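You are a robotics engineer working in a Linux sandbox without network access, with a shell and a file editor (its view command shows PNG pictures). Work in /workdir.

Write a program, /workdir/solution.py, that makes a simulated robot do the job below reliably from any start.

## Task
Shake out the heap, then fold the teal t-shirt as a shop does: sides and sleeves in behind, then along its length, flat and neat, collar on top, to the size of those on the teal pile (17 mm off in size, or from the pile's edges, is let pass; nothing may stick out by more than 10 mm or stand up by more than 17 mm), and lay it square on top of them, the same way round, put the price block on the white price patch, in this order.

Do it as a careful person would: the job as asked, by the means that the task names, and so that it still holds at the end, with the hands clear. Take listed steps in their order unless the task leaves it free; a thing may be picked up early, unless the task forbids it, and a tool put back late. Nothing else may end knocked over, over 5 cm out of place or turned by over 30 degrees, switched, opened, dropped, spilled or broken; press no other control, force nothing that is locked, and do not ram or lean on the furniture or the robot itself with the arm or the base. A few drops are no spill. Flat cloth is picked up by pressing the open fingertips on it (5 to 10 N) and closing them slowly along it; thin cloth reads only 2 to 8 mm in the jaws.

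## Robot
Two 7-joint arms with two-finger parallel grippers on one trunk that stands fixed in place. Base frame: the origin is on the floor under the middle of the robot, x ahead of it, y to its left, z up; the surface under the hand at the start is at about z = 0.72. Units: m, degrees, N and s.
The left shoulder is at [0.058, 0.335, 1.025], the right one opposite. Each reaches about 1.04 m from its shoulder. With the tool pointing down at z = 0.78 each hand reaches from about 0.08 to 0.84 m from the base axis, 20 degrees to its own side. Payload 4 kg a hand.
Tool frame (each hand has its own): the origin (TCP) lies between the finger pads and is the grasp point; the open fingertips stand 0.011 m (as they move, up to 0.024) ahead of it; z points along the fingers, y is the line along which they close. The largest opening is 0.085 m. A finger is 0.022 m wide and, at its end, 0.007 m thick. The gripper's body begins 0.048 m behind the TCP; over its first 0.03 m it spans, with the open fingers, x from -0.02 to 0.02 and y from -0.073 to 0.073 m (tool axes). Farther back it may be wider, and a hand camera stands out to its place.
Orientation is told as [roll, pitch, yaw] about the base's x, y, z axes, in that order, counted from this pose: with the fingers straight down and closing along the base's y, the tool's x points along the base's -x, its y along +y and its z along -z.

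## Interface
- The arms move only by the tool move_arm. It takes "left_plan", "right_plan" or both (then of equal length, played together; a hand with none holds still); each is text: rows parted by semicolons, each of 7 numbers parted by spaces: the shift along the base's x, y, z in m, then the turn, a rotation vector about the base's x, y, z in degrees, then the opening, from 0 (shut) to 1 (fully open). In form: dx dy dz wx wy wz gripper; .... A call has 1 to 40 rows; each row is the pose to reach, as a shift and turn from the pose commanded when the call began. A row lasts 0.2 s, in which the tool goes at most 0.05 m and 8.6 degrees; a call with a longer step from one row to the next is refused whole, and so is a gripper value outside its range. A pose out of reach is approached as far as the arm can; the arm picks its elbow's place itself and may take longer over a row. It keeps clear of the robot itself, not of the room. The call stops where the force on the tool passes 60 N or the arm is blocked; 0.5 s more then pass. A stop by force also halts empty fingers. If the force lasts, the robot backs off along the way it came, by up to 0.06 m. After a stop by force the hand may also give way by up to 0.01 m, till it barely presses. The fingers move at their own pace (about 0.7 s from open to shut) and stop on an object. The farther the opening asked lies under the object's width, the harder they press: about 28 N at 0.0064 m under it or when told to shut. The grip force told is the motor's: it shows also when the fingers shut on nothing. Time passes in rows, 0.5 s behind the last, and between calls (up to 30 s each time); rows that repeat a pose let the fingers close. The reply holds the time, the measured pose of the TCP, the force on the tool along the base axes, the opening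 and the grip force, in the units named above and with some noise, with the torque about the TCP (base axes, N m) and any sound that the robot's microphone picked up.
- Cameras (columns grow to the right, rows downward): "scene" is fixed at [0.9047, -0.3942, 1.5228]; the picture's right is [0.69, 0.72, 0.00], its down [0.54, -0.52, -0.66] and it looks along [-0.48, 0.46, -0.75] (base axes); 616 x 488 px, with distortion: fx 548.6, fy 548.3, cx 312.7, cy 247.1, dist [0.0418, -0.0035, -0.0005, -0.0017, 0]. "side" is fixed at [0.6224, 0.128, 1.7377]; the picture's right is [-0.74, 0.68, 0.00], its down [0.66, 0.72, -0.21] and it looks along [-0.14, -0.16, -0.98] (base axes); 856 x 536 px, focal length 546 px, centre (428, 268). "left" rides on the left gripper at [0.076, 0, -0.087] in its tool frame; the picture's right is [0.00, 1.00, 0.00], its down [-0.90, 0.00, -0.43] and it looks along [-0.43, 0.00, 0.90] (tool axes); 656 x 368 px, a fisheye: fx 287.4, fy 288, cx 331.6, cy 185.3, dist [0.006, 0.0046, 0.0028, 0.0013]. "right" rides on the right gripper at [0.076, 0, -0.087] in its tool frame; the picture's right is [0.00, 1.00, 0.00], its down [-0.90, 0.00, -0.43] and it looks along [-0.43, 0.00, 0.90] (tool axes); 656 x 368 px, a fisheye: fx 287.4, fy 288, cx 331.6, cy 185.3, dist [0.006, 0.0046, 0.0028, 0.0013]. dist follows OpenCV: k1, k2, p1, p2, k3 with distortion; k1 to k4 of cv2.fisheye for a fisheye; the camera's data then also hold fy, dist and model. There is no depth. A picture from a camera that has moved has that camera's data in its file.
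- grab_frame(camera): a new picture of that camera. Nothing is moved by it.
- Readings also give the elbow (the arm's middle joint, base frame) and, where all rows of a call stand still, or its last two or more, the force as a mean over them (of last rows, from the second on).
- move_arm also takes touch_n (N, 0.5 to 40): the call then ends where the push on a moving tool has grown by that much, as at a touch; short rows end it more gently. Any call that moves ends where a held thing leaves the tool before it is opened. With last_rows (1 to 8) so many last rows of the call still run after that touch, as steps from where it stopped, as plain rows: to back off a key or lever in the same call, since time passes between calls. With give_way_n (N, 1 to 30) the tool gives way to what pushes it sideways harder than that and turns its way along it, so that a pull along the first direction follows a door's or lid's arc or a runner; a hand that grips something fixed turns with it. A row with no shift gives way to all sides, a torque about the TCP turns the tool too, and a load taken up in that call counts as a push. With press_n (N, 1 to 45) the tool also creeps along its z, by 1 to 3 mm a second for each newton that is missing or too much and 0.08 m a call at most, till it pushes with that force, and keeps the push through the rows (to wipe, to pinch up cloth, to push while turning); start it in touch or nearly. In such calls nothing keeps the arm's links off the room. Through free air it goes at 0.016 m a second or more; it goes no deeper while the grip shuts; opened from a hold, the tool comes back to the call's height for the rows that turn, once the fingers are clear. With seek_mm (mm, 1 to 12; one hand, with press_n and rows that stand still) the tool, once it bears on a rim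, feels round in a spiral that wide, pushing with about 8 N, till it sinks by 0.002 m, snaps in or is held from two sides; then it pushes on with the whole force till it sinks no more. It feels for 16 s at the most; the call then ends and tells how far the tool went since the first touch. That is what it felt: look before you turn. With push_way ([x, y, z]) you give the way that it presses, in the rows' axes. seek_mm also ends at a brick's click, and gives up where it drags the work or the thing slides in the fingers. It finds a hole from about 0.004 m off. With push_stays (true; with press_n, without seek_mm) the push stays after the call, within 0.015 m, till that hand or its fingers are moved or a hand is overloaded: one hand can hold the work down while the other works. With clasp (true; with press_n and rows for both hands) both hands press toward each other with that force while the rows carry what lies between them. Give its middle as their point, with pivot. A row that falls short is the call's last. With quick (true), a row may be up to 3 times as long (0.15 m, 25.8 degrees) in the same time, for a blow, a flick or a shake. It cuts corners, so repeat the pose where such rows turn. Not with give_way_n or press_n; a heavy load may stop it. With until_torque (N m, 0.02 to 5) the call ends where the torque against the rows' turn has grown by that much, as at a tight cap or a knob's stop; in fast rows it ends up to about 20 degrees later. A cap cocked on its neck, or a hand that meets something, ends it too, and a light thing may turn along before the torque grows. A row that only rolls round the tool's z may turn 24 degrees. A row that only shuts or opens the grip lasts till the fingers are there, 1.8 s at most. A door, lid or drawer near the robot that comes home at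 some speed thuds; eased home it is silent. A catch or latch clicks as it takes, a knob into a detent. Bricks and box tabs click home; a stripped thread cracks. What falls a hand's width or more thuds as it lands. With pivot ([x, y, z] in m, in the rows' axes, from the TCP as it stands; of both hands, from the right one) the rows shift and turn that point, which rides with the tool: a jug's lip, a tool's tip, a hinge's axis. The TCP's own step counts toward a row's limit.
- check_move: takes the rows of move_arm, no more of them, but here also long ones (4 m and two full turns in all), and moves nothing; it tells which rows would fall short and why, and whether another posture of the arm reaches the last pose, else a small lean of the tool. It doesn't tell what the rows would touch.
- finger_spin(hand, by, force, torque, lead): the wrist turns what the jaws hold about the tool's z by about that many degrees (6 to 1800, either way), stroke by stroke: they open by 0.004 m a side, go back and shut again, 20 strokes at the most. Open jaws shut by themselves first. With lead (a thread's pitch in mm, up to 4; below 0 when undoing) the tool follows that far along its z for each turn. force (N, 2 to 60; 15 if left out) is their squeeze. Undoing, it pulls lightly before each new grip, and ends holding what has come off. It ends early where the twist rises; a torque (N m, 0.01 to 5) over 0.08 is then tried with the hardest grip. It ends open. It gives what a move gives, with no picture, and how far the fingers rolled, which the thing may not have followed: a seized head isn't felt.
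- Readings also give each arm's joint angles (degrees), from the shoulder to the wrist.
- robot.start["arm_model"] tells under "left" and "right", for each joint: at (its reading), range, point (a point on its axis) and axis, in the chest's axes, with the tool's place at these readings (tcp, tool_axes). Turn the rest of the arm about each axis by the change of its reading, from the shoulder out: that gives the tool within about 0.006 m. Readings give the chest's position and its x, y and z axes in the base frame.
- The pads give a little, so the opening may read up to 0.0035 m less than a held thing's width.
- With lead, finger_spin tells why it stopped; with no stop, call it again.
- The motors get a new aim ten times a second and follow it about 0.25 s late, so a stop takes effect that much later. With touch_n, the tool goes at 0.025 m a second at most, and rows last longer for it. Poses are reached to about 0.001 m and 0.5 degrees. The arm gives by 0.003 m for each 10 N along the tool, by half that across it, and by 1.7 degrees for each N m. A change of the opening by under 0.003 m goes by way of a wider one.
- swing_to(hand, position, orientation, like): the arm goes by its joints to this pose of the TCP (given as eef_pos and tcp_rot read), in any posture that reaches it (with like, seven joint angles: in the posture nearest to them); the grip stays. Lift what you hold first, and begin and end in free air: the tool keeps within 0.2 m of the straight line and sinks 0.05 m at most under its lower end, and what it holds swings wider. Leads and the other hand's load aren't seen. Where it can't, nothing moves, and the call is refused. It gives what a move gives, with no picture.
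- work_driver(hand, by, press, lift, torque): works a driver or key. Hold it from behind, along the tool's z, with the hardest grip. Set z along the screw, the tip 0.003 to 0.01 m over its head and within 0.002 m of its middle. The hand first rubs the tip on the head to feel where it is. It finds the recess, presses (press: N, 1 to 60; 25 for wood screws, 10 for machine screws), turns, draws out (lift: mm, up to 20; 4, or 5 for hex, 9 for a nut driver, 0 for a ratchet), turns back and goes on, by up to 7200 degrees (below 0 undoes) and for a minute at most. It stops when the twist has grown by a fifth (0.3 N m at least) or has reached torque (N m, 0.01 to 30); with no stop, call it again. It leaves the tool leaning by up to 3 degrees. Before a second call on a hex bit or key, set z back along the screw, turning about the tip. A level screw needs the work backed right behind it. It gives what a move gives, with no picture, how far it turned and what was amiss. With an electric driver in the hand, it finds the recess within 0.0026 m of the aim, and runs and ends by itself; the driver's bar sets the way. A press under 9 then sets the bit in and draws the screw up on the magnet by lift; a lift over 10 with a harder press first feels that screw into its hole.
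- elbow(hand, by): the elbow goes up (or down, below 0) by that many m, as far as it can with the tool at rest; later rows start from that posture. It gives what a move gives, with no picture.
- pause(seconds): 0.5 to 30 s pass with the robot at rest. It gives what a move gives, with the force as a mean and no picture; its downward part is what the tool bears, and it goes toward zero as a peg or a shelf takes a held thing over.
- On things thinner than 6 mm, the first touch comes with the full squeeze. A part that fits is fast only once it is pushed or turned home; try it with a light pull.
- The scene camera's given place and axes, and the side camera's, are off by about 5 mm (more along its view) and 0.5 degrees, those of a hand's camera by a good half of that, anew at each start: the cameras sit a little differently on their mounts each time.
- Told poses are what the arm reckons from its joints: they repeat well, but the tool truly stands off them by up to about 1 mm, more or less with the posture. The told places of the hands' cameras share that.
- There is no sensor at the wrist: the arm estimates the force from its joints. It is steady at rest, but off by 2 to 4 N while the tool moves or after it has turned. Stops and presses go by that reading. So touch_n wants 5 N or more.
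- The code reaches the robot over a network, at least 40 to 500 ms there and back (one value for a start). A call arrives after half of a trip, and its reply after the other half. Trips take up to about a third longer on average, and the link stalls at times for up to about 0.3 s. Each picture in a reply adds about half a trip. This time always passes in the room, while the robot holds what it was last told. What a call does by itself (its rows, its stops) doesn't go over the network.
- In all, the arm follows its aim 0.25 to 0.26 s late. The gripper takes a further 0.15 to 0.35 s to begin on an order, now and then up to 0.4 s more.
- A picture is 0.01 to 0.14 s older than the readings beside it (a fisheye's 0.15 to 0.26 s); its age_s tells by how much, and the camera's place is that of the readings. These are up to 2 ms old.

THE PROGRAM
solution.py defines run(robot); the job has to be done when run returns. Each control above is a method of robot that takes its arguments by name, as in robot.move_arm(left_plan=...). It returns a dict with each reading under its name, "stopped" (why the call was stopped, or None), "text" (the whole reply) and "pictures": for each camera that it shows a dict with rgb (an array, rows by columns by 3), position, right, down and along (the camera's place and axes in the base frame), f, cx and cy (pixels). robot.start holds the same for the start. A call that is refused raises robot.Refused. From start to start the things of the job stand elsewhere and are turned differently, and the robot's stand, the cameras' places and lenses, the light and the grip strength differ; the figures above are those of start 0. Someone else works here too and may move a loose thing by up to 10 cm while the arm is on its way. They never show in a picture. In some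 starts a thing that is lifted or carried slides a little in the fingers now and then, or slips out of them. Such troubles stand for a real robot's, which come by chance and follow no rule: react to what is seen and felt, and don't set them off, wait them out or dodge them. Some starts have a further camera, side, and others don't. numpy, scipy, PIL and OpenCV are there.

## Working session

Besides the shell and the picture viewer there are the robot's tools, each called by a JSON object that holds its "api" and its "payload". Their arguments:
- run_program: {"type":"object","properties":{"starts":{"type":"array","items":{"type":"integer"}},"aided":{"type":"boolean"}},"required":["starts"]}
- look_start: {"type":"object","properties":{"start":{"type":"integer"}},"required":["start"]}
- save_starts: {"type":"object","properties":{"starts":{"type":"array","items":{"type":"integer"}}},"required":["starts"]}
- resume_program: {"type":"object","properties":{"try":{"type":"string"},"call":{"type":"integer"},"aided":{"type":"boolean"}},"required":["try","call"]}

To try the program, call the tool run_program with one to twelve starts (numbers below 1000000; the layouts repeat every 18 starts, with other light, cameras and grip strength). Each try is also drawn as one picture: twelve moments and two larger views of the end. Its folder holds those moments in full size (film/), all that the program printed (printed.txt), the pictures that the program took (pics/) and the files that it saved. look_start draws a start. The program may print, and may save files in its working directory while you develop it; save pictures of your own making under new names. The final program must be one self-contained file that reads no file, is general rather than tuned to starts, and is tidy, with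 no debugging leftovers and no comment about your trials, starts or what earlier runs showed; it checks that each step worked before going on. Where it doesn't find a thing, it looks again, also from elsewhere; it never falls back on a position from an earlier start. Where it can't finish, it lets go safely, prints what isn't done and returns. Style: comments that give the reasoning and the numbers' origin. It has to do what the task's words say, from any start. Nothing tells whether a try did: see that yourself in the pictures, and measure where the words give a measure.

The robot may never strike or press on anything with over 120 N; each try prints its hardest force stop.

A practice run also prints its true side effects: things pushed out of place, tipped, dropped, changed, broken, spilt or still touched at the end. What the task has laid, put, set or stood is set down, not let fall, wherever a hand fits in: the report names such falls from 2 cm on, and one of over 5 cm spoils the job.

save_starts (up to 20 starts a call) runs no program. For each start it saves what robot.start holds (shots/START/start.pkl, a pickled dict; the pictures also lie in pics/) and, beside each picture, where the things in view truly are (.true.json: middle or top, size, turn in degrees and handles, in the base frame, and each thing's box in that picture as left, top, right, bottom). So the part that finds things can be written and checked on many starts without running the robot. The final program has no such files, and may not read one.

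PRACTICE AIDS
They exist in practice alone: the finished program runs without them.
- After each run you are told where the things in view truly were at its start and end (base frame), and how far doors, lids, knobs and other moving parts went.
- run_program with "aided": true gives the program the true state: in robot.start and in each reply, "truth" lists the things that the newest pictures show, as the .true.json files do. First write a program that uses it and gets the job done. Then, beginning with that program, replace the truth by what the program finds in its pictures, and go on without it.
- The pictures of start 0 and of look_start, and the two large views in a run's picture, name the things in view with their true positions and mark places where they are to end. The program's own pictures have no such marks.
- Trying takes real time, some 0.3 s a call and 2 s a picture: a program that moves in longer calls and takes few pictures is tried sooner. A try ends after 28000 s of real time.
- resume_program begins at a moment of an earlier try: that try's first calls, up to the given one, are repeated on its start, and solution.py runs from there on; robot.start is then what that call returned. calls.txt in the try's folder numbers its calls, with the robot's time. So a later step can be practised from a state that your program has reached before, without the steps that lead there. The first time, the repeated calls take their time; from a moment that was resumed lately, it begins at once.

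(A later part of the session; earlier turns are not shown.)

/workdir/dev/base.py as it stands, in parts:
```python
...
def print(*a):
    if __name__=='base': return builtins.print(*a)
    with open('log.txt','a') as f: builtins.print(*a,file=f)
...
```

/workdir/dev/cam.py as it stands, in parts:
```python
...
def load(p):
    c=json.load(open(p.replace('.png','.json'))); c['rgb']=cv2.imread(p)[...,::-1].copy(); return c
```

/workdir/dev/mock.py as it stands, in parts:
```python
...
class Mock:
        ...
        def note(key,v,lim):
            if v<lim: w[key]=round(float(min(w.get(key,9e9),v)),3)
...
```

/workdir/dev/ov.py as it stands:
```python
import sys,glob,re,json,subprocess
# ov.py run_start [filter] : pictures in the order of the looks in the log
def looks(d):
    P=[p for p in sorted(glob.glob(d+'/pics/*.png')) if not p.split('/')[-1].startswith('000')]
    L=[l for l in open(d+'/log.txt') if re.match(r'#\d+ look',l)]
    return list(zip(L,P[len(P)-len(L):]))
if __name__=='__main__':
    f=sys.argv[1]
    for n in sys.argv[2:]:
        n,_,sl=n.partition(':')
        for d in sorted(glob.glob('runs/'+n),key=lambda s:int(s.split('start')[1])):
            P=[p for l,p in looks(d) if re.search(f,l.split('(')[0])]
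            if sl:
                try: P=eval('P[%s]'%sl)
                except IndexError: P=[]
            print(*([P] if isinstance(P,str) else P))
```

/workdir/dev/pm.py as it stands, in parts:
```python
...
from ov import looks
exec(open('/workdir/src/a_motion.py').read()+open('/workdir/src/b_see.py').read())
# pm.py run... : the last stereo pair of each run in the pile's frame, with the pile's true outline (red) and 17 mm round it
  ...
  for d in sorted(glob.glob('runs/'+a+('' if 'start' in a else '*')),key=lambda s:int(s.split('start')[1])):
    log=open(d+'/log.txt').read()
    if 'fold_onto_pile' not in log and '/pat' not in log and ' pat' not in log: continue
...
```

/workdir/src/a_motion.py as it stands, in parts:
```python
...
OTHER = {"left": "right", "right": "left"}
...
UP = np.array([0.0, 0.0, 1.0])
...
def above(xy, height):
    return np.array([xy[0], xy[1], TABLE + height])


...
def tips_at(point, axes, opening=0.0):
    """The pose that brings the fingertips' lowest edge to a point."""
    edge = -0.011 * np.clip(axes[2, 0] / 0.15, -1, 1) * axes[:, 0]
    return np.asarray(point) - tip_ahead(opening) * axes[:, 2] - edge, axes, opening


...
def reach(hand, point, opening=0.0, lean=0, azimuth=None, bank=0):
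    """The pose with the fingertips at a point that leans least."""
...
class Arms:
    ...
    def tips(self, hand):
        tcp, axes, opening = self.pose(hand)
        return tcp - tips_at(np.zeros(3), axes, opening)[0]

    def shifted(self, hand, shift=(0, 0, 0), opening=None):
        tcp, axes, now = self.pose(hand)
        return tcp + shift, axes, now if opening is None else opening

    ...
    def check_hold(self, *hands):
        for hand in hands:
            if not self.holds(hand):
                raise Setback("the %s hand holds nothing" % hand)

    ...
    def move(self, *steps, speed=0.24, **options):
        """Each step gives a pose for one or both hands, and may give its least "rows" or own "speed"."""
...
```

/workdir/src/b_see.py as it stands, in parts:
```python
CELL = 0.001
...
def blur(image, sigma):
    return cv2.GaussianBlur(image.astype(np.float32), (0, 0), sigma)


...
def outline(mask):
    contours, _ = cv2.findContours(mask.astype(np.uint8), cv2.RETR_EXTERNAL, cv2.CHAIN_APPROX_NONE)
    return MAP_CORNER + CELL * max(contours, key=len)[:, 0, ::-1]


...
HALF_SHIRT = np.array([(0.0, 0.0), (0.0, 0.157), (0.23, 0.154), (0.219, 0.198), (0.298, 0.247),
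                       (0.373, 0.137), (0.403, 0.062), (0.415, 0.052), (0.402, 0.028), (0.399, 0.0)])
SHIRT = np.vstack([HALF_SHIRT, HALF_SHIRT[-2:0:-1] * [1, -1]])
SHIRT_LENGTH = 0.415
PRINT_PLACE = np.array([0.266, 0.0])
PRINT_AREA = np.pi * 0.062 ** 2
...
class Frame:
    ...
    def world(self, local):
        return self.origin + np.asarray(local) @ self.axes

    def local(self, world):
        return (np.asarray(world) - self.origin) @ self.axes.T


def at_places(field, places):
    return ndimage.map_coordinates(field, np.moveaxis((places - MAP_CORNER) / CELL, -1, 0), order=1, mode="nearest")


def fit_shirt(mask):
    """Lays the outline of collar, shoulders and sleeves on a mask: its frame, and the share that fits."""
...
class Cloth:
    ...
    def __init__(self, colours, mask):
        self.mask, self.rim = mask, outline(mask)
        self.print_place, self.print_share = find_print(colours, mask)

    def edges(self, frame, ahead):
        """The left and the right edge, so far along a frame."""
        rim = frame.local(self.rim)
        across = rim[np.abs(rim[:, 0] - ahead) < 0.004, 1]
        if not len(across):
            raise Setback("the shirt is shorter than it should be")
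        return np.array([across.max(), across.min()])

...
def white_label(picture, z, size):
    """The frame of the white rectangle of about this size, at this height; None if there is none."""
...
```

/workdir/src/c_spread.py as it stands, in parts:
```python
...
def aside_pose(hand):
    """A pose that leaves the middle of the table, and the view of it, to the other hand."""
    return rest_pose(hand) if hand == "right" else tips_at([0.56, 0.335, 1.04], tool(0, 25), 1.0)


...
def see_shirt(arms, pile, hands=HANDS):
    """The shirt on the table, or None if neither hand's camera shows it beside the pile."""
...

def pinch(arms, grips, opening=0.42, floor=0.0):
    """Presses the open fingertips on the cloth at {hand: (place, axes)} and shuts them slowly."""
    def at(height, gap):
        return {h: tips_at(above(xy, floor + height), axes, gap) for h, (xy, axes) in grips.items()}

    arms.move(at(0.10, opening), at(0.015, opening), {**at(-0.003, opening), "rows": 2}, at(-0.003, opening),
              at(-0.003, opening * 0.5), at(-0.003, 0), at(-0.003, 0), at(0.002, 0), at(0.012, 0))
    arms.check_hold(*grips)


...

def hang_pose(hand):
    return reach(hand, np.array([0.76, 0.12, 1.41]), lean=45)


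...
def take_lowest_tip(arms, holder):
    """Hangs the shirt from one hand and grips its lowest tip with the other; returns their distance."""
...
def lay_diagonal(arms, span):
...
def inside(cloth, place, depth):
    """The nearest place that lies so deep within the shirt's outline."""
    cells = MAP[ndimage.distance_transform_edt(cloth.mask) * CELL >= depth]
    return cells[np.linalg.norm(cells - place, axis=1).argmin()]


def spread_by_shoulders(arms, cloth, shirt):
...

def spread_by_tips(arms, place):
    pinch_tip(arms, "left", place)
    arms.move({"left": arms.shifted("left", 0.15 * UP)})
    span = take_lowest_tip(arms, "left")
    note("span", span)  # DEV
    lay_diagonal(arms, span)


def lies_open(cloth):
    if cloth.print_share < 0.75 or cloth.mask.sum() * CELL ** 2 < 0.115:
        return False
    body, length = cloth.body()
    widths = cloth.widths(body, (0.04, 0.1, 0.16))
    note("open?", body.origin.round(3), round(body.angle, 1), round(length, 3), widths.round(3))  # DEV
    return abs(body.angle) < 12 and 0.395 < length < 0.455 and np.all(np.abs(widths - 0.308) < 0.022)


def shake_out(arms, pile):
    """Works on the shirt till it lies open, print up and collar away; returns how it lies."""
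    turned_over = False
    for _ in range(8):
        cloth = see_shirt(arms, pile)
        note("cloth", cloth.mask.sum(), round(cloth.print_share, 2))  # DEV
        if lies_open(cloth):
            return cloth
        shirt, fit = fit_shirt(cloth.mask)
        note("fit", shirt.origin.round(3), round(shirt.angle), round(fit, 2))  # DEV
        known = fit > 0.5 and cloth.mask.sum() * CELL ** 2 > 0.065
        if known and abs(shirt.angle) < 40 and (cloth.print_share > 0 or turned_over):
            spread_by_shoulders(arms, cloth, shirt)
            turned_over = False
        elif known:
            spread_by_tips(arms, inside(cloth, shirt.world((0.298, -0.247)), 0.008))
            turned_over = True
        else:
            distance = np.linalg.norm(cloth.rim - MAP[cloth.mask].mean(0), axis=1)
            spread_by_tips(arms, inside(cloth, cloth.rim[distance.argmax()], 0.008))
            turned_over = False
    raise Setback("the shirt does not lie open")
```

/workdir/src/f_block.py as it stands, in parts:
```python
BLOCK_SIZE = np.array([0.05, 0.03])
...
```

View /workdir/runs/029_start4/film.png

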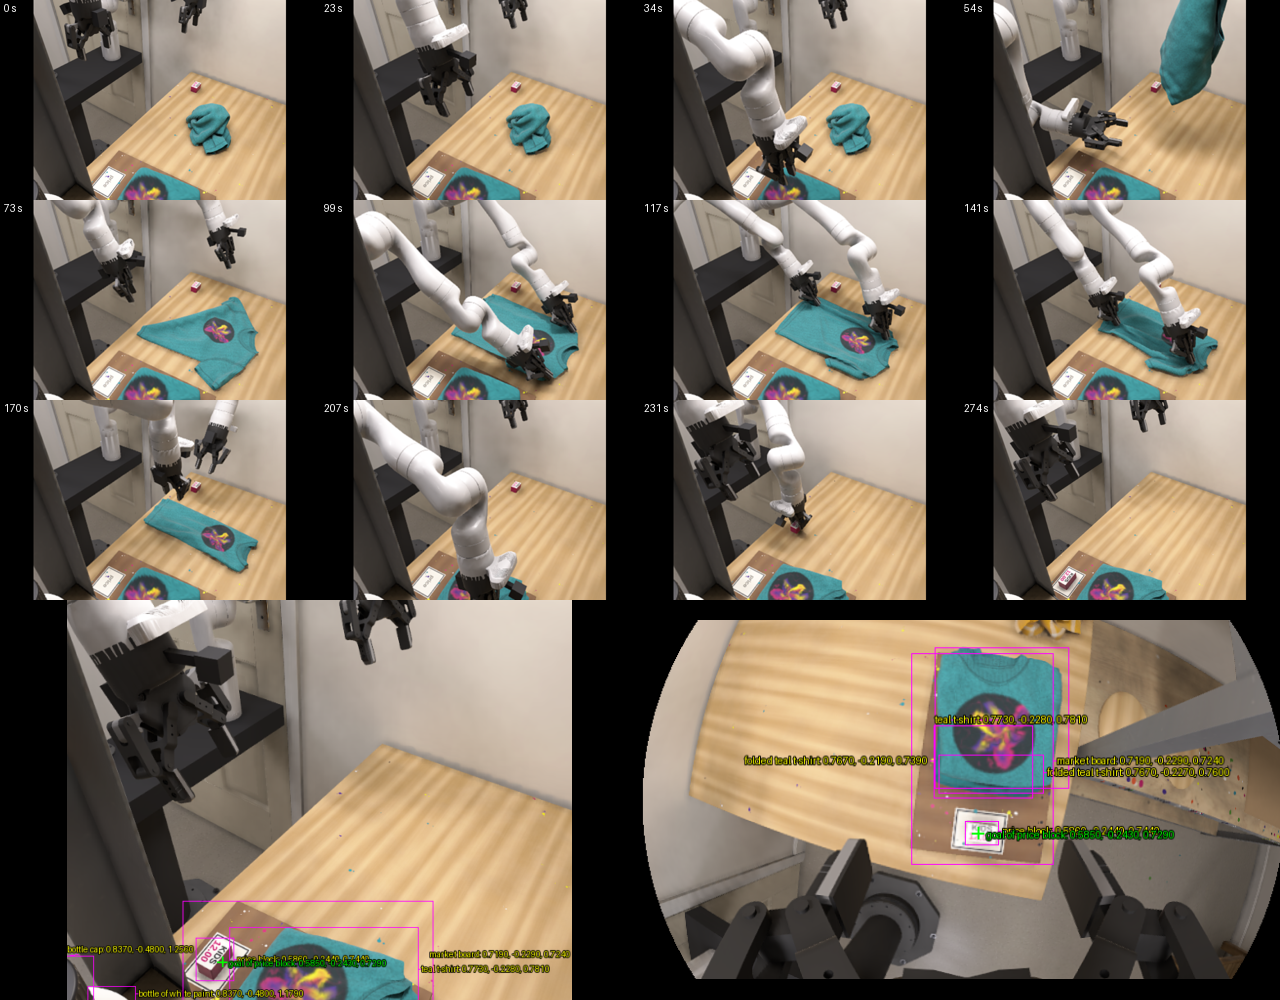

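View /workdir/pics/m.png

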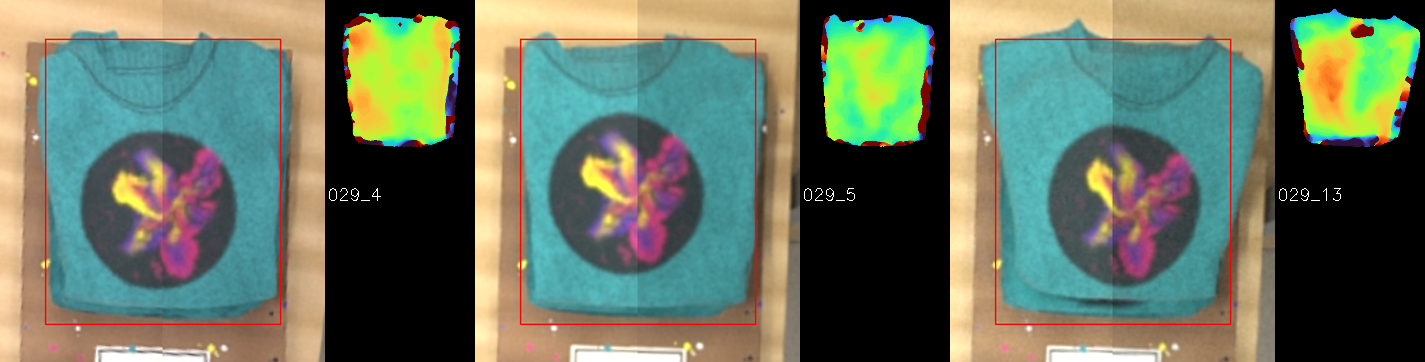

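```bash
cd /workdir && for r in 031 032 033; do grep -a "^pile" runs/${r}_start0/log.txt; done; python3 dev/pm.py 031 032 033; cat /tmp/patch.py; cat dev/tv.py; grep -a "pinch" runs/029_*/log.txt | sed -E 's/real [0-9]+ //; s/@.*//; s/stack_shirt\///; s/runs\/029_//; s/\/log.txt//' | cut -c1-190
```

```text
pile [ 0.748 -0.253] 0.8 [0.228 0.184]
pile [0.748 -0.253] 0.8 fold_onto_pile {'leans': (42, 16), 'look': 1}
pile [0.748 -0.253] 0.8 fold_onto_pile {'leans': (30, 10), 'inset': 0.022, 'pinch': (22, 14), 'open': 0.42, 'look': 1}
031_start0 ends [-110.  121.] edges [[89, -95], [92, -103], [95, -111], [97, -114], [97, -113]] W 211 print [-11. -29.] top ['0.808']
032_start0 ends [-110.  132.] edges [[88, -97], [89, -100], [98, -101], [104, -103], [103, -100]] W 207 print [ -1. -26.] top ['0.811']
033_start0 ends [-110.  118.] edges [[90, -100], [103, -112], [112, -122], [119, -124], [119, -121]] W 243 print [ -2. -32.] top ['0.807']
import sys,os; sys.path.insert(0,'/workdir/dev')
from cam import load
PX,PY,PA=map(float,os.environ.get('PILE','0.751,-0.254,1').split(','))
BX,BY,BA=map(float,os.environ.get('BLOCK','0.568,0.395,-64').split(','))
seq=iter(os.environ.get('SEQ','015_start1/pics/006,015_start1/pics/027,015_start0/pics/028,022_start0/pics/047,022_start0/pics/057,022_start0/pics/068').split(','))
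def see_shirt(arms,pile,hands=HANDS):
    overview(arms,hands[0]); p=load('/workdir/runs/'+next(seq)+'_left.png'); col=sample(p,level(MAP,0.725))
    return Cloth(col,teal_parts(col,pile.hides(p,0.725)|(MAP[...,1]<-0.125))[0])
def pile_outline(p,z): return Frame((PX,PY),PA),np.array([0.226,0.184])
def lowest_tip(p,top): return top-[0,0,0.47]
def tip_in_depth(a,b,t): return t
blk=[Frame((BX,BY),BA)]
def white_label(p,z,size): return blk[0] if size[0]<0.06 else Frame((PX-0.18,PY),PA+90)
_mb=move_block
def move_block(arms,hand,block,goal,*a,**k):
    w=Arms.width; Arms.width=lambda s,h:0.03 if h=='left' else 0.05
    _mb(arms,hand,block,goal,*a,**k); Arms.width=w; blk[0]=goal
_mv=Arms.move
def mv(s,*a,**k):
    if 'touch_n' in k and k['speed']==0.015: a=({'right':s.shifted('right',-0.03*UP)},)
    _mv(s,*a,**k)
    if 'touch_n' in k: s.last['stopped']='touch'
Arms.move=mv
import sys,glob; sys.path.insert(0,'/workdir/dev')
from cam import *
# tv.py cols files...   (prefix r: raw)
o=[]; k=dict(x0=0.46,x1=1.02,y0=-0.15,y1=0.45,res=0.00125); cols=int(sys.argv[1])
for f in sys.argv[2:]:
    if f.startswith('r:'):
        im=cv2.imread(f[2:])[...,::-1]; h,w=im.shape[:2]; s=max(448/h,480/w)*0.85; im=cv2.resize(im,None,fx=s,fy=s,interpolation=cv2.INTER_CUBIC); x=(im.shape[1]-480)//2; im=im[:448,max(x,0):max(x,0)+480]; im=np.pad(im,((0,448-im.shape[0]),(0,480-im.shape[1]),(0,0))).copy()
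    elif f.startswith('p:'):
        kk=dict(x0=0.6,x1=0.936,y0=-0.42,y1=-0.06,res=0.00075); im=grid(top(load(f[2:]),z=0.78,**kk),**kk)[:448,:480].copy()
    else: im=grid(top(load(f),z=0.725,**k),**k)[:448,:480].copy()
    cv2.putText(im,f.replace('runs/','').replace('pics/','').replace('.png',''),(60,440),0,0.45,(255,255,255)); o.append(im)
o+=[o[0]*0]*(-len(o)%cols)
cv2.imwrite('/workdir/pics/m.png',np.vstack([np.hstack(o[i:i+cols]) for i in range(0,len(o),cols)])[...,::-1])
im=cv2.imread('/workdir/pics/m.png'); s=min(1,1900/im.shape[1],1300/im.shape[0]); cv2.imwrite('/workdir/pics/m.png',cv2.resize(im,None,fx=s,fy=s,interpolation=cv2.INTER_AREA))
start1:#18 move_ shake_out/spread_by_tips/pinch_tip/pinch t 45.6  | l [0.841, 0.074, 0.756] w1.6 g5 F[3, 0, 2] | r [0.604, -0.209, 1.094] w85.2 g0 F[0, 0, 1] 
start1:#38 move_ shake_out/spread_by_shoulders/pinch t 88.9  | l [0.703, 0.315, 0.758] w2.8 g29 F[4, 1, 2] | r [0.84, 0.119, 0.757] w4.0 g4 F[-2, -1, 2] 
start1:#42 move_ shake_out/spread_by_shoulders/unpinch t 102.5  | l [0.88, 0.214, 0.842] w46.4 g0 F[3, 0, 2] | r [0.881, -0.016, 0.843] w46.4 g0 F[-1, -2, 4] 
start1:#46 move_ shake_out/spread_by_tips/pinch_tip/pinch t 113.4  | l [0.524, 0.105, 0.757] w2.4 g28 F[4, 0, 2] | r [0.606, -0.209, 1.092] w84.8 g0 F[0, -1, 0] 
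start1:#66 move_ shake_out/spread_by_tips/pinch_tip/pinch t 155.9  | l [0.724, 0.3, 0.756] w2.4 g29 F[4, 0, 2] | r [0.606, -0.209, 1.095] w85.2 g0 F[0, 0, 3] 
start1:#86 move_ shake_out/spread_by_tips/pinch_tip/pinch t 195.9  | l [0.533, -0.024, 0.757] w3.6 g29 F[4, 0, 2] | r [0.606, -0.208, 1.095] w85.2 g0 F[0, -1, 3] 
start1:#106 move_ shake_out/spread_by_tips/pinch_tip/pinch t 234.1  | l [0.538, -0.026, 0.756] w3.2 g29 F[4, 1, 1] | r [0.606, -0.208, 1.094] w84.8 g0 F[0, -1, 2] 
start1:#126 move_ shake_out/spread_by_tips/pinch_tip/pinch t 273.6  | l [0.53, -0.033, 0.757] w2.4 g29 F[4, 0, 3] | r [0.605, -0.207, 1.094] w85.2 g0 F[1, -2, 0] 
start1:#146 move_ shake_out/spread_by_shoulders/pinch t 323.4  | l [0.843, 0.315, 0.757] w2.4 g29 F[4, 0, 0] | r [0.897, 0.067, 0.756] w1.6 g3 F[-1, 0, 1] 
start10:#18 move_ shake_out/spread_by_tips/pinch_tip/pinch t 48.2  | l [0.838, 0.074, 0.76] w2.0 g8 F[0, -6, -1] | r [0.605, -0.209, 1.094] w85.3 g0 F[0, -2, 1] 
start10:#38 move_ shake_out/spread_by_shoulders/pinch t 93.6  | l [0.716, 0.339, 0.758] w3.1 g7 F[1, -6, -2] | r [0.846, 0.125, 0.756] w3.7 g5 F[-1, -1, 0] 
start10:#42 move_ shake_out/spread_by_shoulders/unpinch t 108.5  | l [0.88, 0.22, 0.841] w46.9 g0 F[-1, -4, 0] | r [0.882, -0.022, 0.843] w46.9 g0 F[0, -4, 2] 
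start10:#47 move_ fold_sides/tuck/pinch t 126.3  | l [0.892, 0.175, 0.759] w3.7 g32 F[0, -5, -2] | r [0.582, 0.199, 0.756] w3.7 g12 F[0, -2, 0] 
start10:#55 move_ fold_sides/tuck/pinch t 152.0  | l [0.885, 0.038, 0.757] w3.7 g6 F[0, -6, -2] | r [0.582, 0.045, 0.758] w2.7 g11 F[0, -3, 0] 
start13:#18 move_ shake_out/spread_by_tips/pinch_tip/pinch t 44.4  | l [0.698, 0.235, 0.756] w2.9 g31 F[-1, -1, -2] | r [0.606, -0.209, 1.094] w85.2 g0 F[-1, 1, 2] 
start13:#38 move_ shake_out/spread_by_tips/pinch_tip/pinch t 90.2  | l [0.817, -0.081, 0.758] w3.2 g31 F[-2, -2, 0] | r [0.605, -0.208, 1.094] w85.2 g0 F[1, 1, 0] 
start13:#58 move_ shake_out/spread_by_shoulders/pinch t 141.3  | l [0.814, 0.3, 0.758] w2.9 g31 F[-2, -4, -1] | r [0.868, 0.053, 0.757] w1.6 g30 F[-1, 4, 0] 
start13:#62 move_ shake_out/spread_by_shoulders/unpinch t 157.0  | l [0.88, 0.219, 0.843] w46.8 g0 F[-2, -2, -1] | r [0.882, -0.023, 0.842] w46.8 g0 F[1, 2, 0] 
start13:#67 move_ fold_sides/tuck/pinch t 175.3  | l [0.875, 0.171, 0.758] w5.2 g3 F[-2, -4, 0] | r [0.566, 0.184, 0.757] w2.0 g23 F[1, 2, 1] 
start13:#75 move_ fold_sides/tuck/pinch t 202.2  | l [0.877, 0.035, 0.759] w4.0 g8 F[-2, -4, 0] | r [0.574, 0.02, 0.758] w5.6 g3 F[0, 0, 0] 
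start13:#95 move_ fold_onto_pile/pinch t 242.4  | l [0.715, 0.142, 0.757] w3.6 g31 F[-2, 0, -2] | r [0.713, 0.062, 0.757] w4.4 g31 F[-2, 2, 0] 
start14:#18 move_ shake_out/spread_by_tips/pinch_tip/pinch t 47.4  | l [0.834, 0.069, 0.756] w2.0 g9 F[1, 0, 0] | r [0.604, -0.209, 1.094] w85.2 g0 F[1, -1, 1] 
start14:#38 move_ shake_out/spread_by_shoulders/pinch t 92.5  | l [0.736, 0.33, 0.758] w2.8 g38 F[0, -1, 0] | r [0.861, 0.114, 0.756] w2.4 g4 F[1, 1, 1] 
start14:#42 move_ shake_out/spread_by_shoulders/unpinch t 105.1  | l [0.881, 0.22, 0.842] w46.8 g0 F[0, 1, 2] | r [0.881, -0.023, 0.841] w46.4 g0 F[0, 1, 1] 
start14:#47 move_ fold_sides/tuck/pinch t 120.7  | l [0.886, 0.164, 0.757] w4.4 g11 F[0, -1, -1] | r [0.58, 0.208, 0.757] w2.8 g35 F[1, 0, 0] 
start14:#55 move_ fold_sides/tuck/pinch t 147.6  | l [0.869, 0.028, 0.757] w4.0 g13 F[0, 0, 0] | r [0.567, 0.056, 0.757] w2.8 g9 F[1, 1, 1] 
start2:#18 move_ shake_out/spread_by_tips/pinch_tip/pinch t 45.9  | l [0.834, 0.07, 0.756] w1.5 g20 F[2, 0, 1] | r [0.606, -0.209, 1.094] w85.1 g0 F[2, 1, 2] 
start2:#38 move_ shake_out/spread_by_shoulders/pinch t 93.4  | l [0.724, 0.33, 0.758] w3.3 g20 F[2, -1, 2] | r [0.854, 0.115, 0.756] w2.0 g20 F[2, 2, 3] 
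start2:#42 move_ shake_out/spread_by_shoulders/unpinch t 107.3  | l [0.881, 0.22, 0.841] w47.3 g0 F[0, 1, 2] | r [0.882, -0.022, 0.842] w46.9 g0 F[2, 2, 3] 
start2:#46 move_ shake_out/spread_by_shoulders/pinch t 126.7  | l [0.891, 0.226, 0.759] w2.4 g20 F[1, 1, 1] | r [0.858, -0.022, 0.759] w3.5 g20 F[2, 3, 1] 
start2:#50 move_ shake_out/spread_by_shoulders/unpinch t 141.0  | l [0.882, 0.219, 0.841] w47.3 g0 F[0, 0, 2] | r [0.882, -0.02, 0.841] w46.4 g0 F[2, 2, 2] 
start2:#54 move_ shake_out/spread_by_shoulders/pinch t 158.4  | l [0.89, 0.185, 0.758] w3.5 g20 F[-1, 3, 1] | r [0.856, -0.064, 0.758] w3.3 g2 F[3, 0, 3] 
start2:#58 move_ shake_out/spread_by_shoulders/unpinch t 172.6  | l [0.88, 0.22, 0.842] w47.3 g0 F[-1, 1, -1] | r [0.881, -0.023, 0.841] w46.4 g0 F[0, 1, 2] 
start2:#62 move_ shake_out/spread_by_tips/pinch_tip/pinch t 184.0  | l [0.581, 0.23, 0.757] w3.5 g20 F[0, 1, 2] | r [0.606, -0.208, 1.093] w85.1 g0 F[0, 1, 0] 
start2:#82 move_ shake_out/spread_by_tips/pinch_tip/pinch t 230.3  | l [0.542, -0.029, 0.757] w2.9 g20 F[-2, 0, 1] | r [0.606, -0.208, 1.094] w85.1 g0 F[1, 1, -1] 
start2:#102 move_ shake_out/spread_by_shoulders/pinch t 287.4  | l [0.828, 0.284, 0.758] w2.9 g20 F[1, -1, 1] | r [0.878, 0.038, 0.757] w2.9 g20 F[0, 3, 0] 
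start2:#106 move_ shake_out/spread_by_shoulders/unpinch t 304.3  | l [0.879, 0.22, 0.843] w46.9 g0 F[1, 2, 1] | r [0.881, -0.022, 0.84] w46.9 g0 F[2, 0, 2] 
start2:#110 move_ shake_out/spread_by_tips/pinch_tip/pinch t 316.3  | l [0.817, -0.046, 0.758] w2.0 g20 F[0, 1, 1] | r [0.605, -0.209, 1.095] w85.1 g0 F[2, 0, 1] 
start4:#18 move_ shake_out/spread_by_tips/pinch_tip/pinch t 43.6  | l [0.687, 0.235, 0.757] w2.3 g29 F[-3, 5, 1] | r [0.605, -0.208, 1.095] w85.1 g0 F[0, 1, 0] 
start4:#38 move_ shake_out/spread_by_shoulders/pinch t 87.8  | l [0.834, 0.295, 0.758] w3.6 g3 F[-3, 3, 2] | r [0.895, 0.052, 0.756] w2.0 g29 F[1, 3, 0] 
start4:#42 move_ shake_out/spread_by_shoulders/unpinch t 101.2  | l [0.881, 0.22, 0.84] w47.2 g0 F[-4, 4, 2] | r [0.882, -0.022, 0.842] w47.2 g0 F[1, -1, -2] 
start4:#47 move_ fold_sides/tuck/pinch t 117.0  | l [0.875, 0.172, 0.759] w4.3 g9 F[-4, 4, 2] | r [0.566, 0.188, 0.757] w3.6 g29 F[1, 2, -1] 
start4:#55 move_ fold_sides/tuck/pinch t 141.4  | l [0.867, 0.041, 0.758] w3.6 g8 F[-4, 5, 2] | r [0.563, 0.041, 0.758] w4.3 g4 F[1, 0, 0] 
start4:#75 move_ fold_onto_pile/pinch t 175.3  | l [0.717, 0.162, 0.758] w4.3 g28 F[-2, 3, 1] | r [0.708, 0.078, 0.759] w5.3 g28 F[0, 1, 0] 
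start5:#18 move_ shake_out/spread_by_tips/pinch_tip/pinch t 41.1  | l [0.834, 0.068, 0.757] w1.6 g24 F[-3, 0, 0] | r [0.607, -0.208, 1.094] w85.3 g0 F[4, 2, -1] 
start5:#38 move_ shake_out/spread_by_shoulders/pinch t 83.8  | l [0.727, 0.331, 0.757] w4.1 g5 F[-2, 1, 0] | r [0.856, 0.117, 0.756] w1.9 g24 F[0, 2, -1] 
start5:#42 move_ shake_out/spread_by_shoulders/unpinch t 98.5  | l [0.881, 0.221, 0.842] w46.7 g0 F[-2, 1, 2] | r [0.882, -0.023, 0.843] w47.3 g0 F[4, 0, 0] 
start5:#46 move_ shake_out/spread_by_shoulders/pinch t 116.7  | l [0.885, 0.223, 0.758] w4.1 g24 F[-1, 0, 0] | r [0.863, -0.027, 0.758] w3.5 g5 F[1, 1, 0] 
start5:#50 move_ shake_out/spread_by_shoulders/unpinch t 131.4  | l [0.881, 0.219, 0.843] w47.3 g0 F[-2, 0, 1] | r [0.882, -0.022, 0.842] w46.4 g0 F[2, 2, 0] 
start5:#54 move_ shake_out/spread_by_shoulders/pinch t 148.5  | l [0.894, 0.202, 0.758] w3.5 g24 F[-2, 1, 1] | r [0.866, -0.049, 0.76] w4.1 g4 F[2, 0, -3] 
start5:#58 move_ shake_out/spread_by_shoulders/unpinch t 161.8  | l [0.88, 0.22, 0.842] w46.7 g0 F[-3, 0, 1] | r [0.882, -0.023, 0.842] w46.7 g0 F[2, -1, -2] 
start5:#62 move_ shake_out/spread_by_tips/pinch_tip/pinch t 172.3  | l [0.881, -0.057, 0.757] w1.9 g24 F[-1, 2, 0] | r [0.605, -0.208, 1.094] w85.3 g0 F[3, 3, -2] 
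start5:#82 move_ shake_out/spread_by_tips/pinch_tip/pinch t 213.1  | l [0.89, -0.048, 0.756] w3.2 g24 F[-2, 0, 2] | r [0.605, -0.208, 1.094] w85.3 g0 F[1, 1, 0] 
start5:#102 move_ shake_out/spread_by_shoulders/pinch t 262.0  | l [0.819, 0.309, 0.758] w3.2 g6 F[-1, -1, 2] | r [0.883, 0.065, 0.755] w1.9 g24 F[2, 4, -1] 
start5:#106 move_ shake_out/spread_by_shoulders/unpinch t 276.0  | l [0.881, 0.221, 0.842] w47.3 g0 F[-2, 0, 2] | r [0.882, -0.022, 0.841] w46.4 g0 F[0, 1, -2] 
start5:#111 move_ fold_sides/tuck/pinch t 292.4  | l [0.884, 0.163, 0.758] w4.1 g6 F[-2, 1, 0] | r [0.576, 0.192, 0.757] w2.7 g22 F[1, 0, -2] 
start5:#119 move_ fold_sides/tuck/pinch t 319.5  | l [0.868, 0.018, 0.758] w3.2 g24 F[-2, 1, 1] | r [0.565, 0.033, 0.758] w2.7 g24 F[2, 0, 0] 
start5:#139 move_ fold_onto_pile/pinch t 356.7  | l [0.707, 0.14, 0.758] w4.3 g24 F[-1, 1, -1] | r [0.697, 0.06, 0.757] w5.9 g12 F[2, 2, 0] 
start7:#18 move_ shake_out/spread_by_tips/pinch_tip/pinch t 42.9  | l [0.837, 0.068, 0.757] w1.5 g32 F[0, 2, -1] | r [0.606, -0.209, 1.095] w85.1 g0 F[-1, 1, 2] 
start7:#38 move_ shake_out/spread_by_shoulders/pinch t 86.7  | l [0.684, 0.359, 0.759] w4.9 g4 F[0, 2, -1] | r [0.831, 0.155, 0.757] w2.3 g32 F[0, 0, 2] 
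start7:#42 move_ shake_out/spread_by_shoulders/unpinch t 100.2  | l [0.88, 0.22, 0.842] w46.7 g0 F[0, 1, -1] | r [0.882, -0.022, 0.842] w46.7 g0 F[0, 2, 2] 
start7:#46 move_ shake_out/spread_by_tips/pinch_tip/pinch t 114.6  | l [0.533, 0.094, 0.758] w4.2 g7 F[-1, 2, 0] | r [0.605, -0.209, 1.094] w84.7 g0 F[0, 0, 2] 
start7:#66 move_ shake_out/spread_by_tips/pinch_tip/pinch t 162.3  | l [0.518, 0.008, 0.758] w4.9 g32 F[-1, 2, 0] | r [0.605, -0.209, 1.095] w85.1 g0 F[-1, 0, 2] 
start7:#86 move_ shake_out/spread_by_shoulders/pinch t 205.1  | l [0.781, 0.332, 0.758] w2.7 g32 F[1, 1, 0] | r [0.851, 0.088, 0.757] w1.5 g32 F[-1, 1, 1] 
start7:#90 move_ shake_out/spread_by_shoulders/unpinch t 219.8  | l [0.881, 0.22, 0.843] w46.4 g0 F[0, 0, 0] | r [0.882, -0.022, 0.842] w46.7 g0 F[-1, 2, 1] 
start7:#94 move_ shake_out/spread_by_tips/pinch_tip/pinch t 229.3  | l [0.634, 0.243, 0.758] w2.3 g32 F[-1, 1, -1] | r [0.605, -0.208, 1.094] w85.1 g0 F[-1, 0, 2] 
start7:#114 move_ shake_out/spread_by_tips/pinch_tip/pinch t 269.5  | l [0.554, -0.032, 0.758] w2.3 g32 F[-2, 2, 0] | r [0.605, -0.207, 1.094] w84.7 g0 F[0, 1, 0] 
start7:#134 move_ shake_out/spread_by_shoulders/pinch t 315.0  | l [0.835, 0.312, 0.758] w1.9 g32 F[-1, 0, -2] | r [0.894, 0.069, 0.756] w2.3 g32 F[0, 2, 2] 
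start7:#138 move_ shake_out/spread_by_shoulders/unpinch t 328.9  | l [0.88, 0.22, 0.841] w46.4 g0 F[0, 1, 0] | r [0.881, -0.022, 0.843] w46.7 g0 F[-1, 0, 2] 
```

View /workdir/pics/m.png

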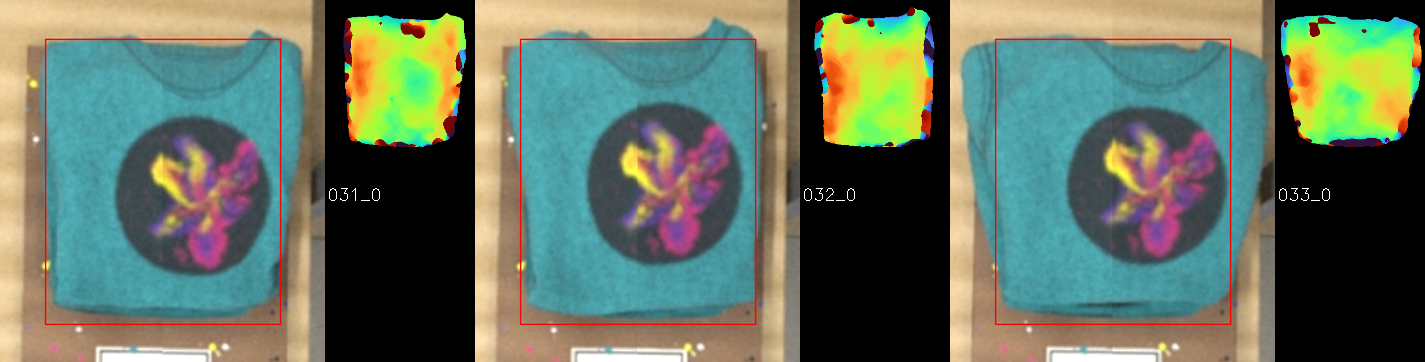

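```bash
cd /workdir && cp -r src /tmp/src_v1 && python3 - <<'EOF'
import re
p='src/c_spread.py'; s=open(p).read()
a=s.index('def pinch(arms'); b=s.index('def hang_pose')
s=s[:a]+'''def pinch(arms, grips, opening=0.42, floor=0.0, dwell=1):
    """Presses the open fingertips on the cloth at {hand: (place, axes)} and shuts them slowly."""
    def at(height, gap, rows=1):
        return {**{h: tips_at(above(xy, floor + height), axes, gap) for h, (xy, axes) in grips.items()}, "rows": rows}

    arms.move(at(0.10, opening), at(0.015, opening), at(-0.003, opening, 2), at(-0.003, opening, dwell),
              at(-0.003, opening * 0.5), at(-0.003, 0), at(-0.003, 0), at(0.002, 0), at(0.012, 0))
    arms.check_hold(*grips)


def pinch_tip(arms, hand, place):
    axes = reach(hand, above(place, 0), lean=10)[1]
    arms.move({hand: tips_at(above(place, 0.16), axes, 0.42)})
    pinch(arms, {hand: (place, axes)})


'''+s[b:]
a=s.index('def spread_by_tips')
s=s[:a]+'''def spread_by_tips(arms, place):
    pinch_tip(arms, "left", place)
    arms.move({"left": arms.shifted("left", 0.15 * UP)})
    span = take_lowest_tip(arms, "left")
    note("span", span)  # DEV
    lay_diagonal(arms, span)
    return span


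def lay_in_middle(arms, hand):
    """Lifts the shirt clear by one hand and trails it onto the free middle of the table."""
    arms.move({hand: reach(hand, np.append(arms.tips(hand)[:2], 1.15), lean=35)},
              {hand: reach(hand, np.array([0.70, 0.10, 1.27]), lean=35)})
    arms.move(*({hand: reach(hand, above((x, 0.10), z), lean=30)} for x, z in ((0.66, 0.3), (0.76, 0.12), (0.84, 0.03))))
    arms.move({hand: arms.shifted(hand, opening=0.8)}, {hand: arms.shifted(hand, (0.0, 0.0, 0.15), 0.8)})


def fetch(arms, place):
    """Brings the shirt to the middle from a place whose height is not known, such as the pile or its board."""
    hand = "left" if place[1] > 0 else "right"
    axes = reach(hand, above(place, 0), lean=20, azimuth=0)[1]
    arms.move({hand: tips_at(above(place, 0.2), axes, 0.42), OTHER[hand]: aside_pose(OTHER[hand])},
              {hand: tips_at(above(place, 0.08), axes, 0.42)})
    arms.move({hand: tips_at(above(place, -0.003), axes, 0.42)}, speed=0.02, touch_n=6)
    arms.move({hand: arms.shifted(hand, opening=0.2)}, {hand: arms.shifted(hand, opening=0.0)},
              {hand: arms.shifted(hand, 0.03 * UP, 0.0)})
    arms.check_hold(hand)
    lay_in_middle(arms, hand)


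def lies_open(cloth):
    if cloth.print_share < 0.75 or cloth.area < 0.115:
        return False
    body, length = cloth.body()
    widths = cloth.widths(body, (0.04, 0.1, 0.16))
    note("open?", body.origin.round(3), round(body.angle, 1), round(length, 3), widths.round(3), cloth.edges(body, 0.26).round(3))  # DEV
    return (abs(body.angle) < 12 and 0.405 < length < 0.455 and np.all(widths > (0.293, 0.293, 0.286)) and widths.max() < 0.335
            and np.abs(cloth.edges(body, 0.26)).min() > 0.148)


def free_tip(cloth, shirt, pile):
    """The corner of the outline to lift the shirt by; None if no corner lies on the free part of the table."""
    x, y = cloth.rim.T
    free = (x > 0.505) & (x < 1.0) & (y < 0.43) & (pile.frame.local(cloth.rim)[:, 1] > pile.size[1] / 2 + 0.055)
    cover = np.where(free, at_places(blur(cloth.mask, 25), cloth.rim), 1)
    wishes = shirt.world(np.array([SLEEVE_TIP, HEM_CORNER]) * (1, 1 if cloth.print_share else -1)) if shirt else []
    for near in [np.linalg.norm(cloth.rim - wish, axis=1) < 0.04 for wish in wishes] + [free]:
        if near.any() and cover[near].min() < (0.45 if near is free else 0.37):
            note("corner", cloth.rim[near][cover[near].argmin()], round(cover[near].min(), 2), near is free)  # DEV
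            return inside(cloth, cloth.rim[near][cover[near].argmin()], 0.008)
    return None


def shake_out(arms, pile):
    """Works on the shirt till it lies open, print up and collar away; returns how it lies."""
    span = 0.0
    while True:
        cloth = see_shirt(arms, pile)
        note("cloth", cloth.mask.sum(), round(cloth.print_share, 2))  # DEV
        if lies_open(cloth):
            return cloth
        arms.check_time()
        shirt, fit = fit_shirt(cloth.mask)
        note("fit", shirt.origin.round(3), round(shirt.angle), round(fit, 2))  # DEV
        known = fit > 0.6 and cloth.area > 0.08
        if known and span > 0.44 and cloth.print_share and -80 < shirt.angle < 40:
            spread_by_shoulders(arms, cloth, shirt)
            span = 0.0
            continue
        tip = free_tip(cloth, shirt if known else None, pile)
        if tip is None:
            fetch(arms, inside(cloth, MIDDLE, 0.015))
            span = 0.0
        else:
            span = spread_by_tips(arms, tip)


'''
open(p,'w').write(s)
p='src/b_see.py'; s=open(p).read()
s=s.replace('''SHIRT_LENGTH = 0.415
''','''HEM_CORNER, SLEEVE_TIP = HALF_SHIRT[1], HALF_SHIRT[4]
SHIRT_LENGTH = 0.415
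''').replace('''        self.mask, self.rim = mask, outline(mask)
''','''        self.mask, self.rim, self.area = mask, outline(mask), mask.sum() * CELL ** 2
''')
open(p,'w').write(s)
EOF
cat > /tmp/t1.py <<'EOF'
import sys,glob,re; sys.path.insert(0,'/workdir/dev')
from cam import load
from ov import looks
import time
exec(''.join(open(f).read() for f in sorted(glob.glob('/workdir/src/[a-f]_*.py'))))
for d in sorted(glob.glob('runs/029_*')):
    out=[]
    for l,p in looks(d):
        if 'see_shirt' in l:
            t=time.time(); f=white_label(load(p),0.75,BLOCK_SIZE); out.append(p[-9:-4][:2]+str(f and f.origin.round(3)))
    print(d,*out,time.time()-t)
EOF
python3 /tmp/t1.py
```

```text
runs/029_start1 _l[0.571 0.356] _l[0.571 0.356] _l[0.571 0.356] _l[0.571 0.356] _l[0.571 0.356] _l[0.571 0.356] _l[0.571 0.356] _l[0.571 0.356] 0.1699059009552002
runs/029_start10 _l[0.583 0.382] _l[0.583 0.382] _l[0.583 0.382] _l[0.583 0.382] ri[0.583 0.387] 0.17228317260742188
runs/029_start13 _l[0.544 0.352] _l[0.544 0.353] _l[0.544 0.352] _l[0.544 0.352] _l[0.544 0.353] ri[0.548 0.348] 0.16768860816955566
runs/029_start14 _lNone _lNone _lNone _l[0.537 0.345] ri[0.535 0.349] 0.16992545127868652
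runs/029_start2 _l[0.574 0.371] _l[0.574 0.371] _l[0.574 0.371] _l[0.574 0.372] _l[0.574 0.371] _l[0.574 0.371] _l[0.574 0.371] _l[0.574 0.372] 0.17831754684448242
runs/029_start4 _l[0.578 0.356] _l[0.579 0.356] _l[0.579 0.356] _l[0.579 0.356] ri[0.583 0.353] 0.2202613353729248
runs/029_start5 _l[0.545 0.361] _l[0.545 0.362] _l[0.546 0.361] _l[0.545 0.362] _l[0.545 0.361] _l[0.546 0.362] _l[0.545 0.361] _l[0.545 0.361] _l[0.545 0.362] ri[0.544 0.357] 0.16597533226013184
runs/029_start7 _l[0.58  0.359] _l[0.58  0.359] _l[0.58  0.359] _l[0.579 0.359] _l[0.58  0.358] _l[0.58  0.359] _l[0.58  0.359] _l[0.58  0.359] 0.16095638275146484
```

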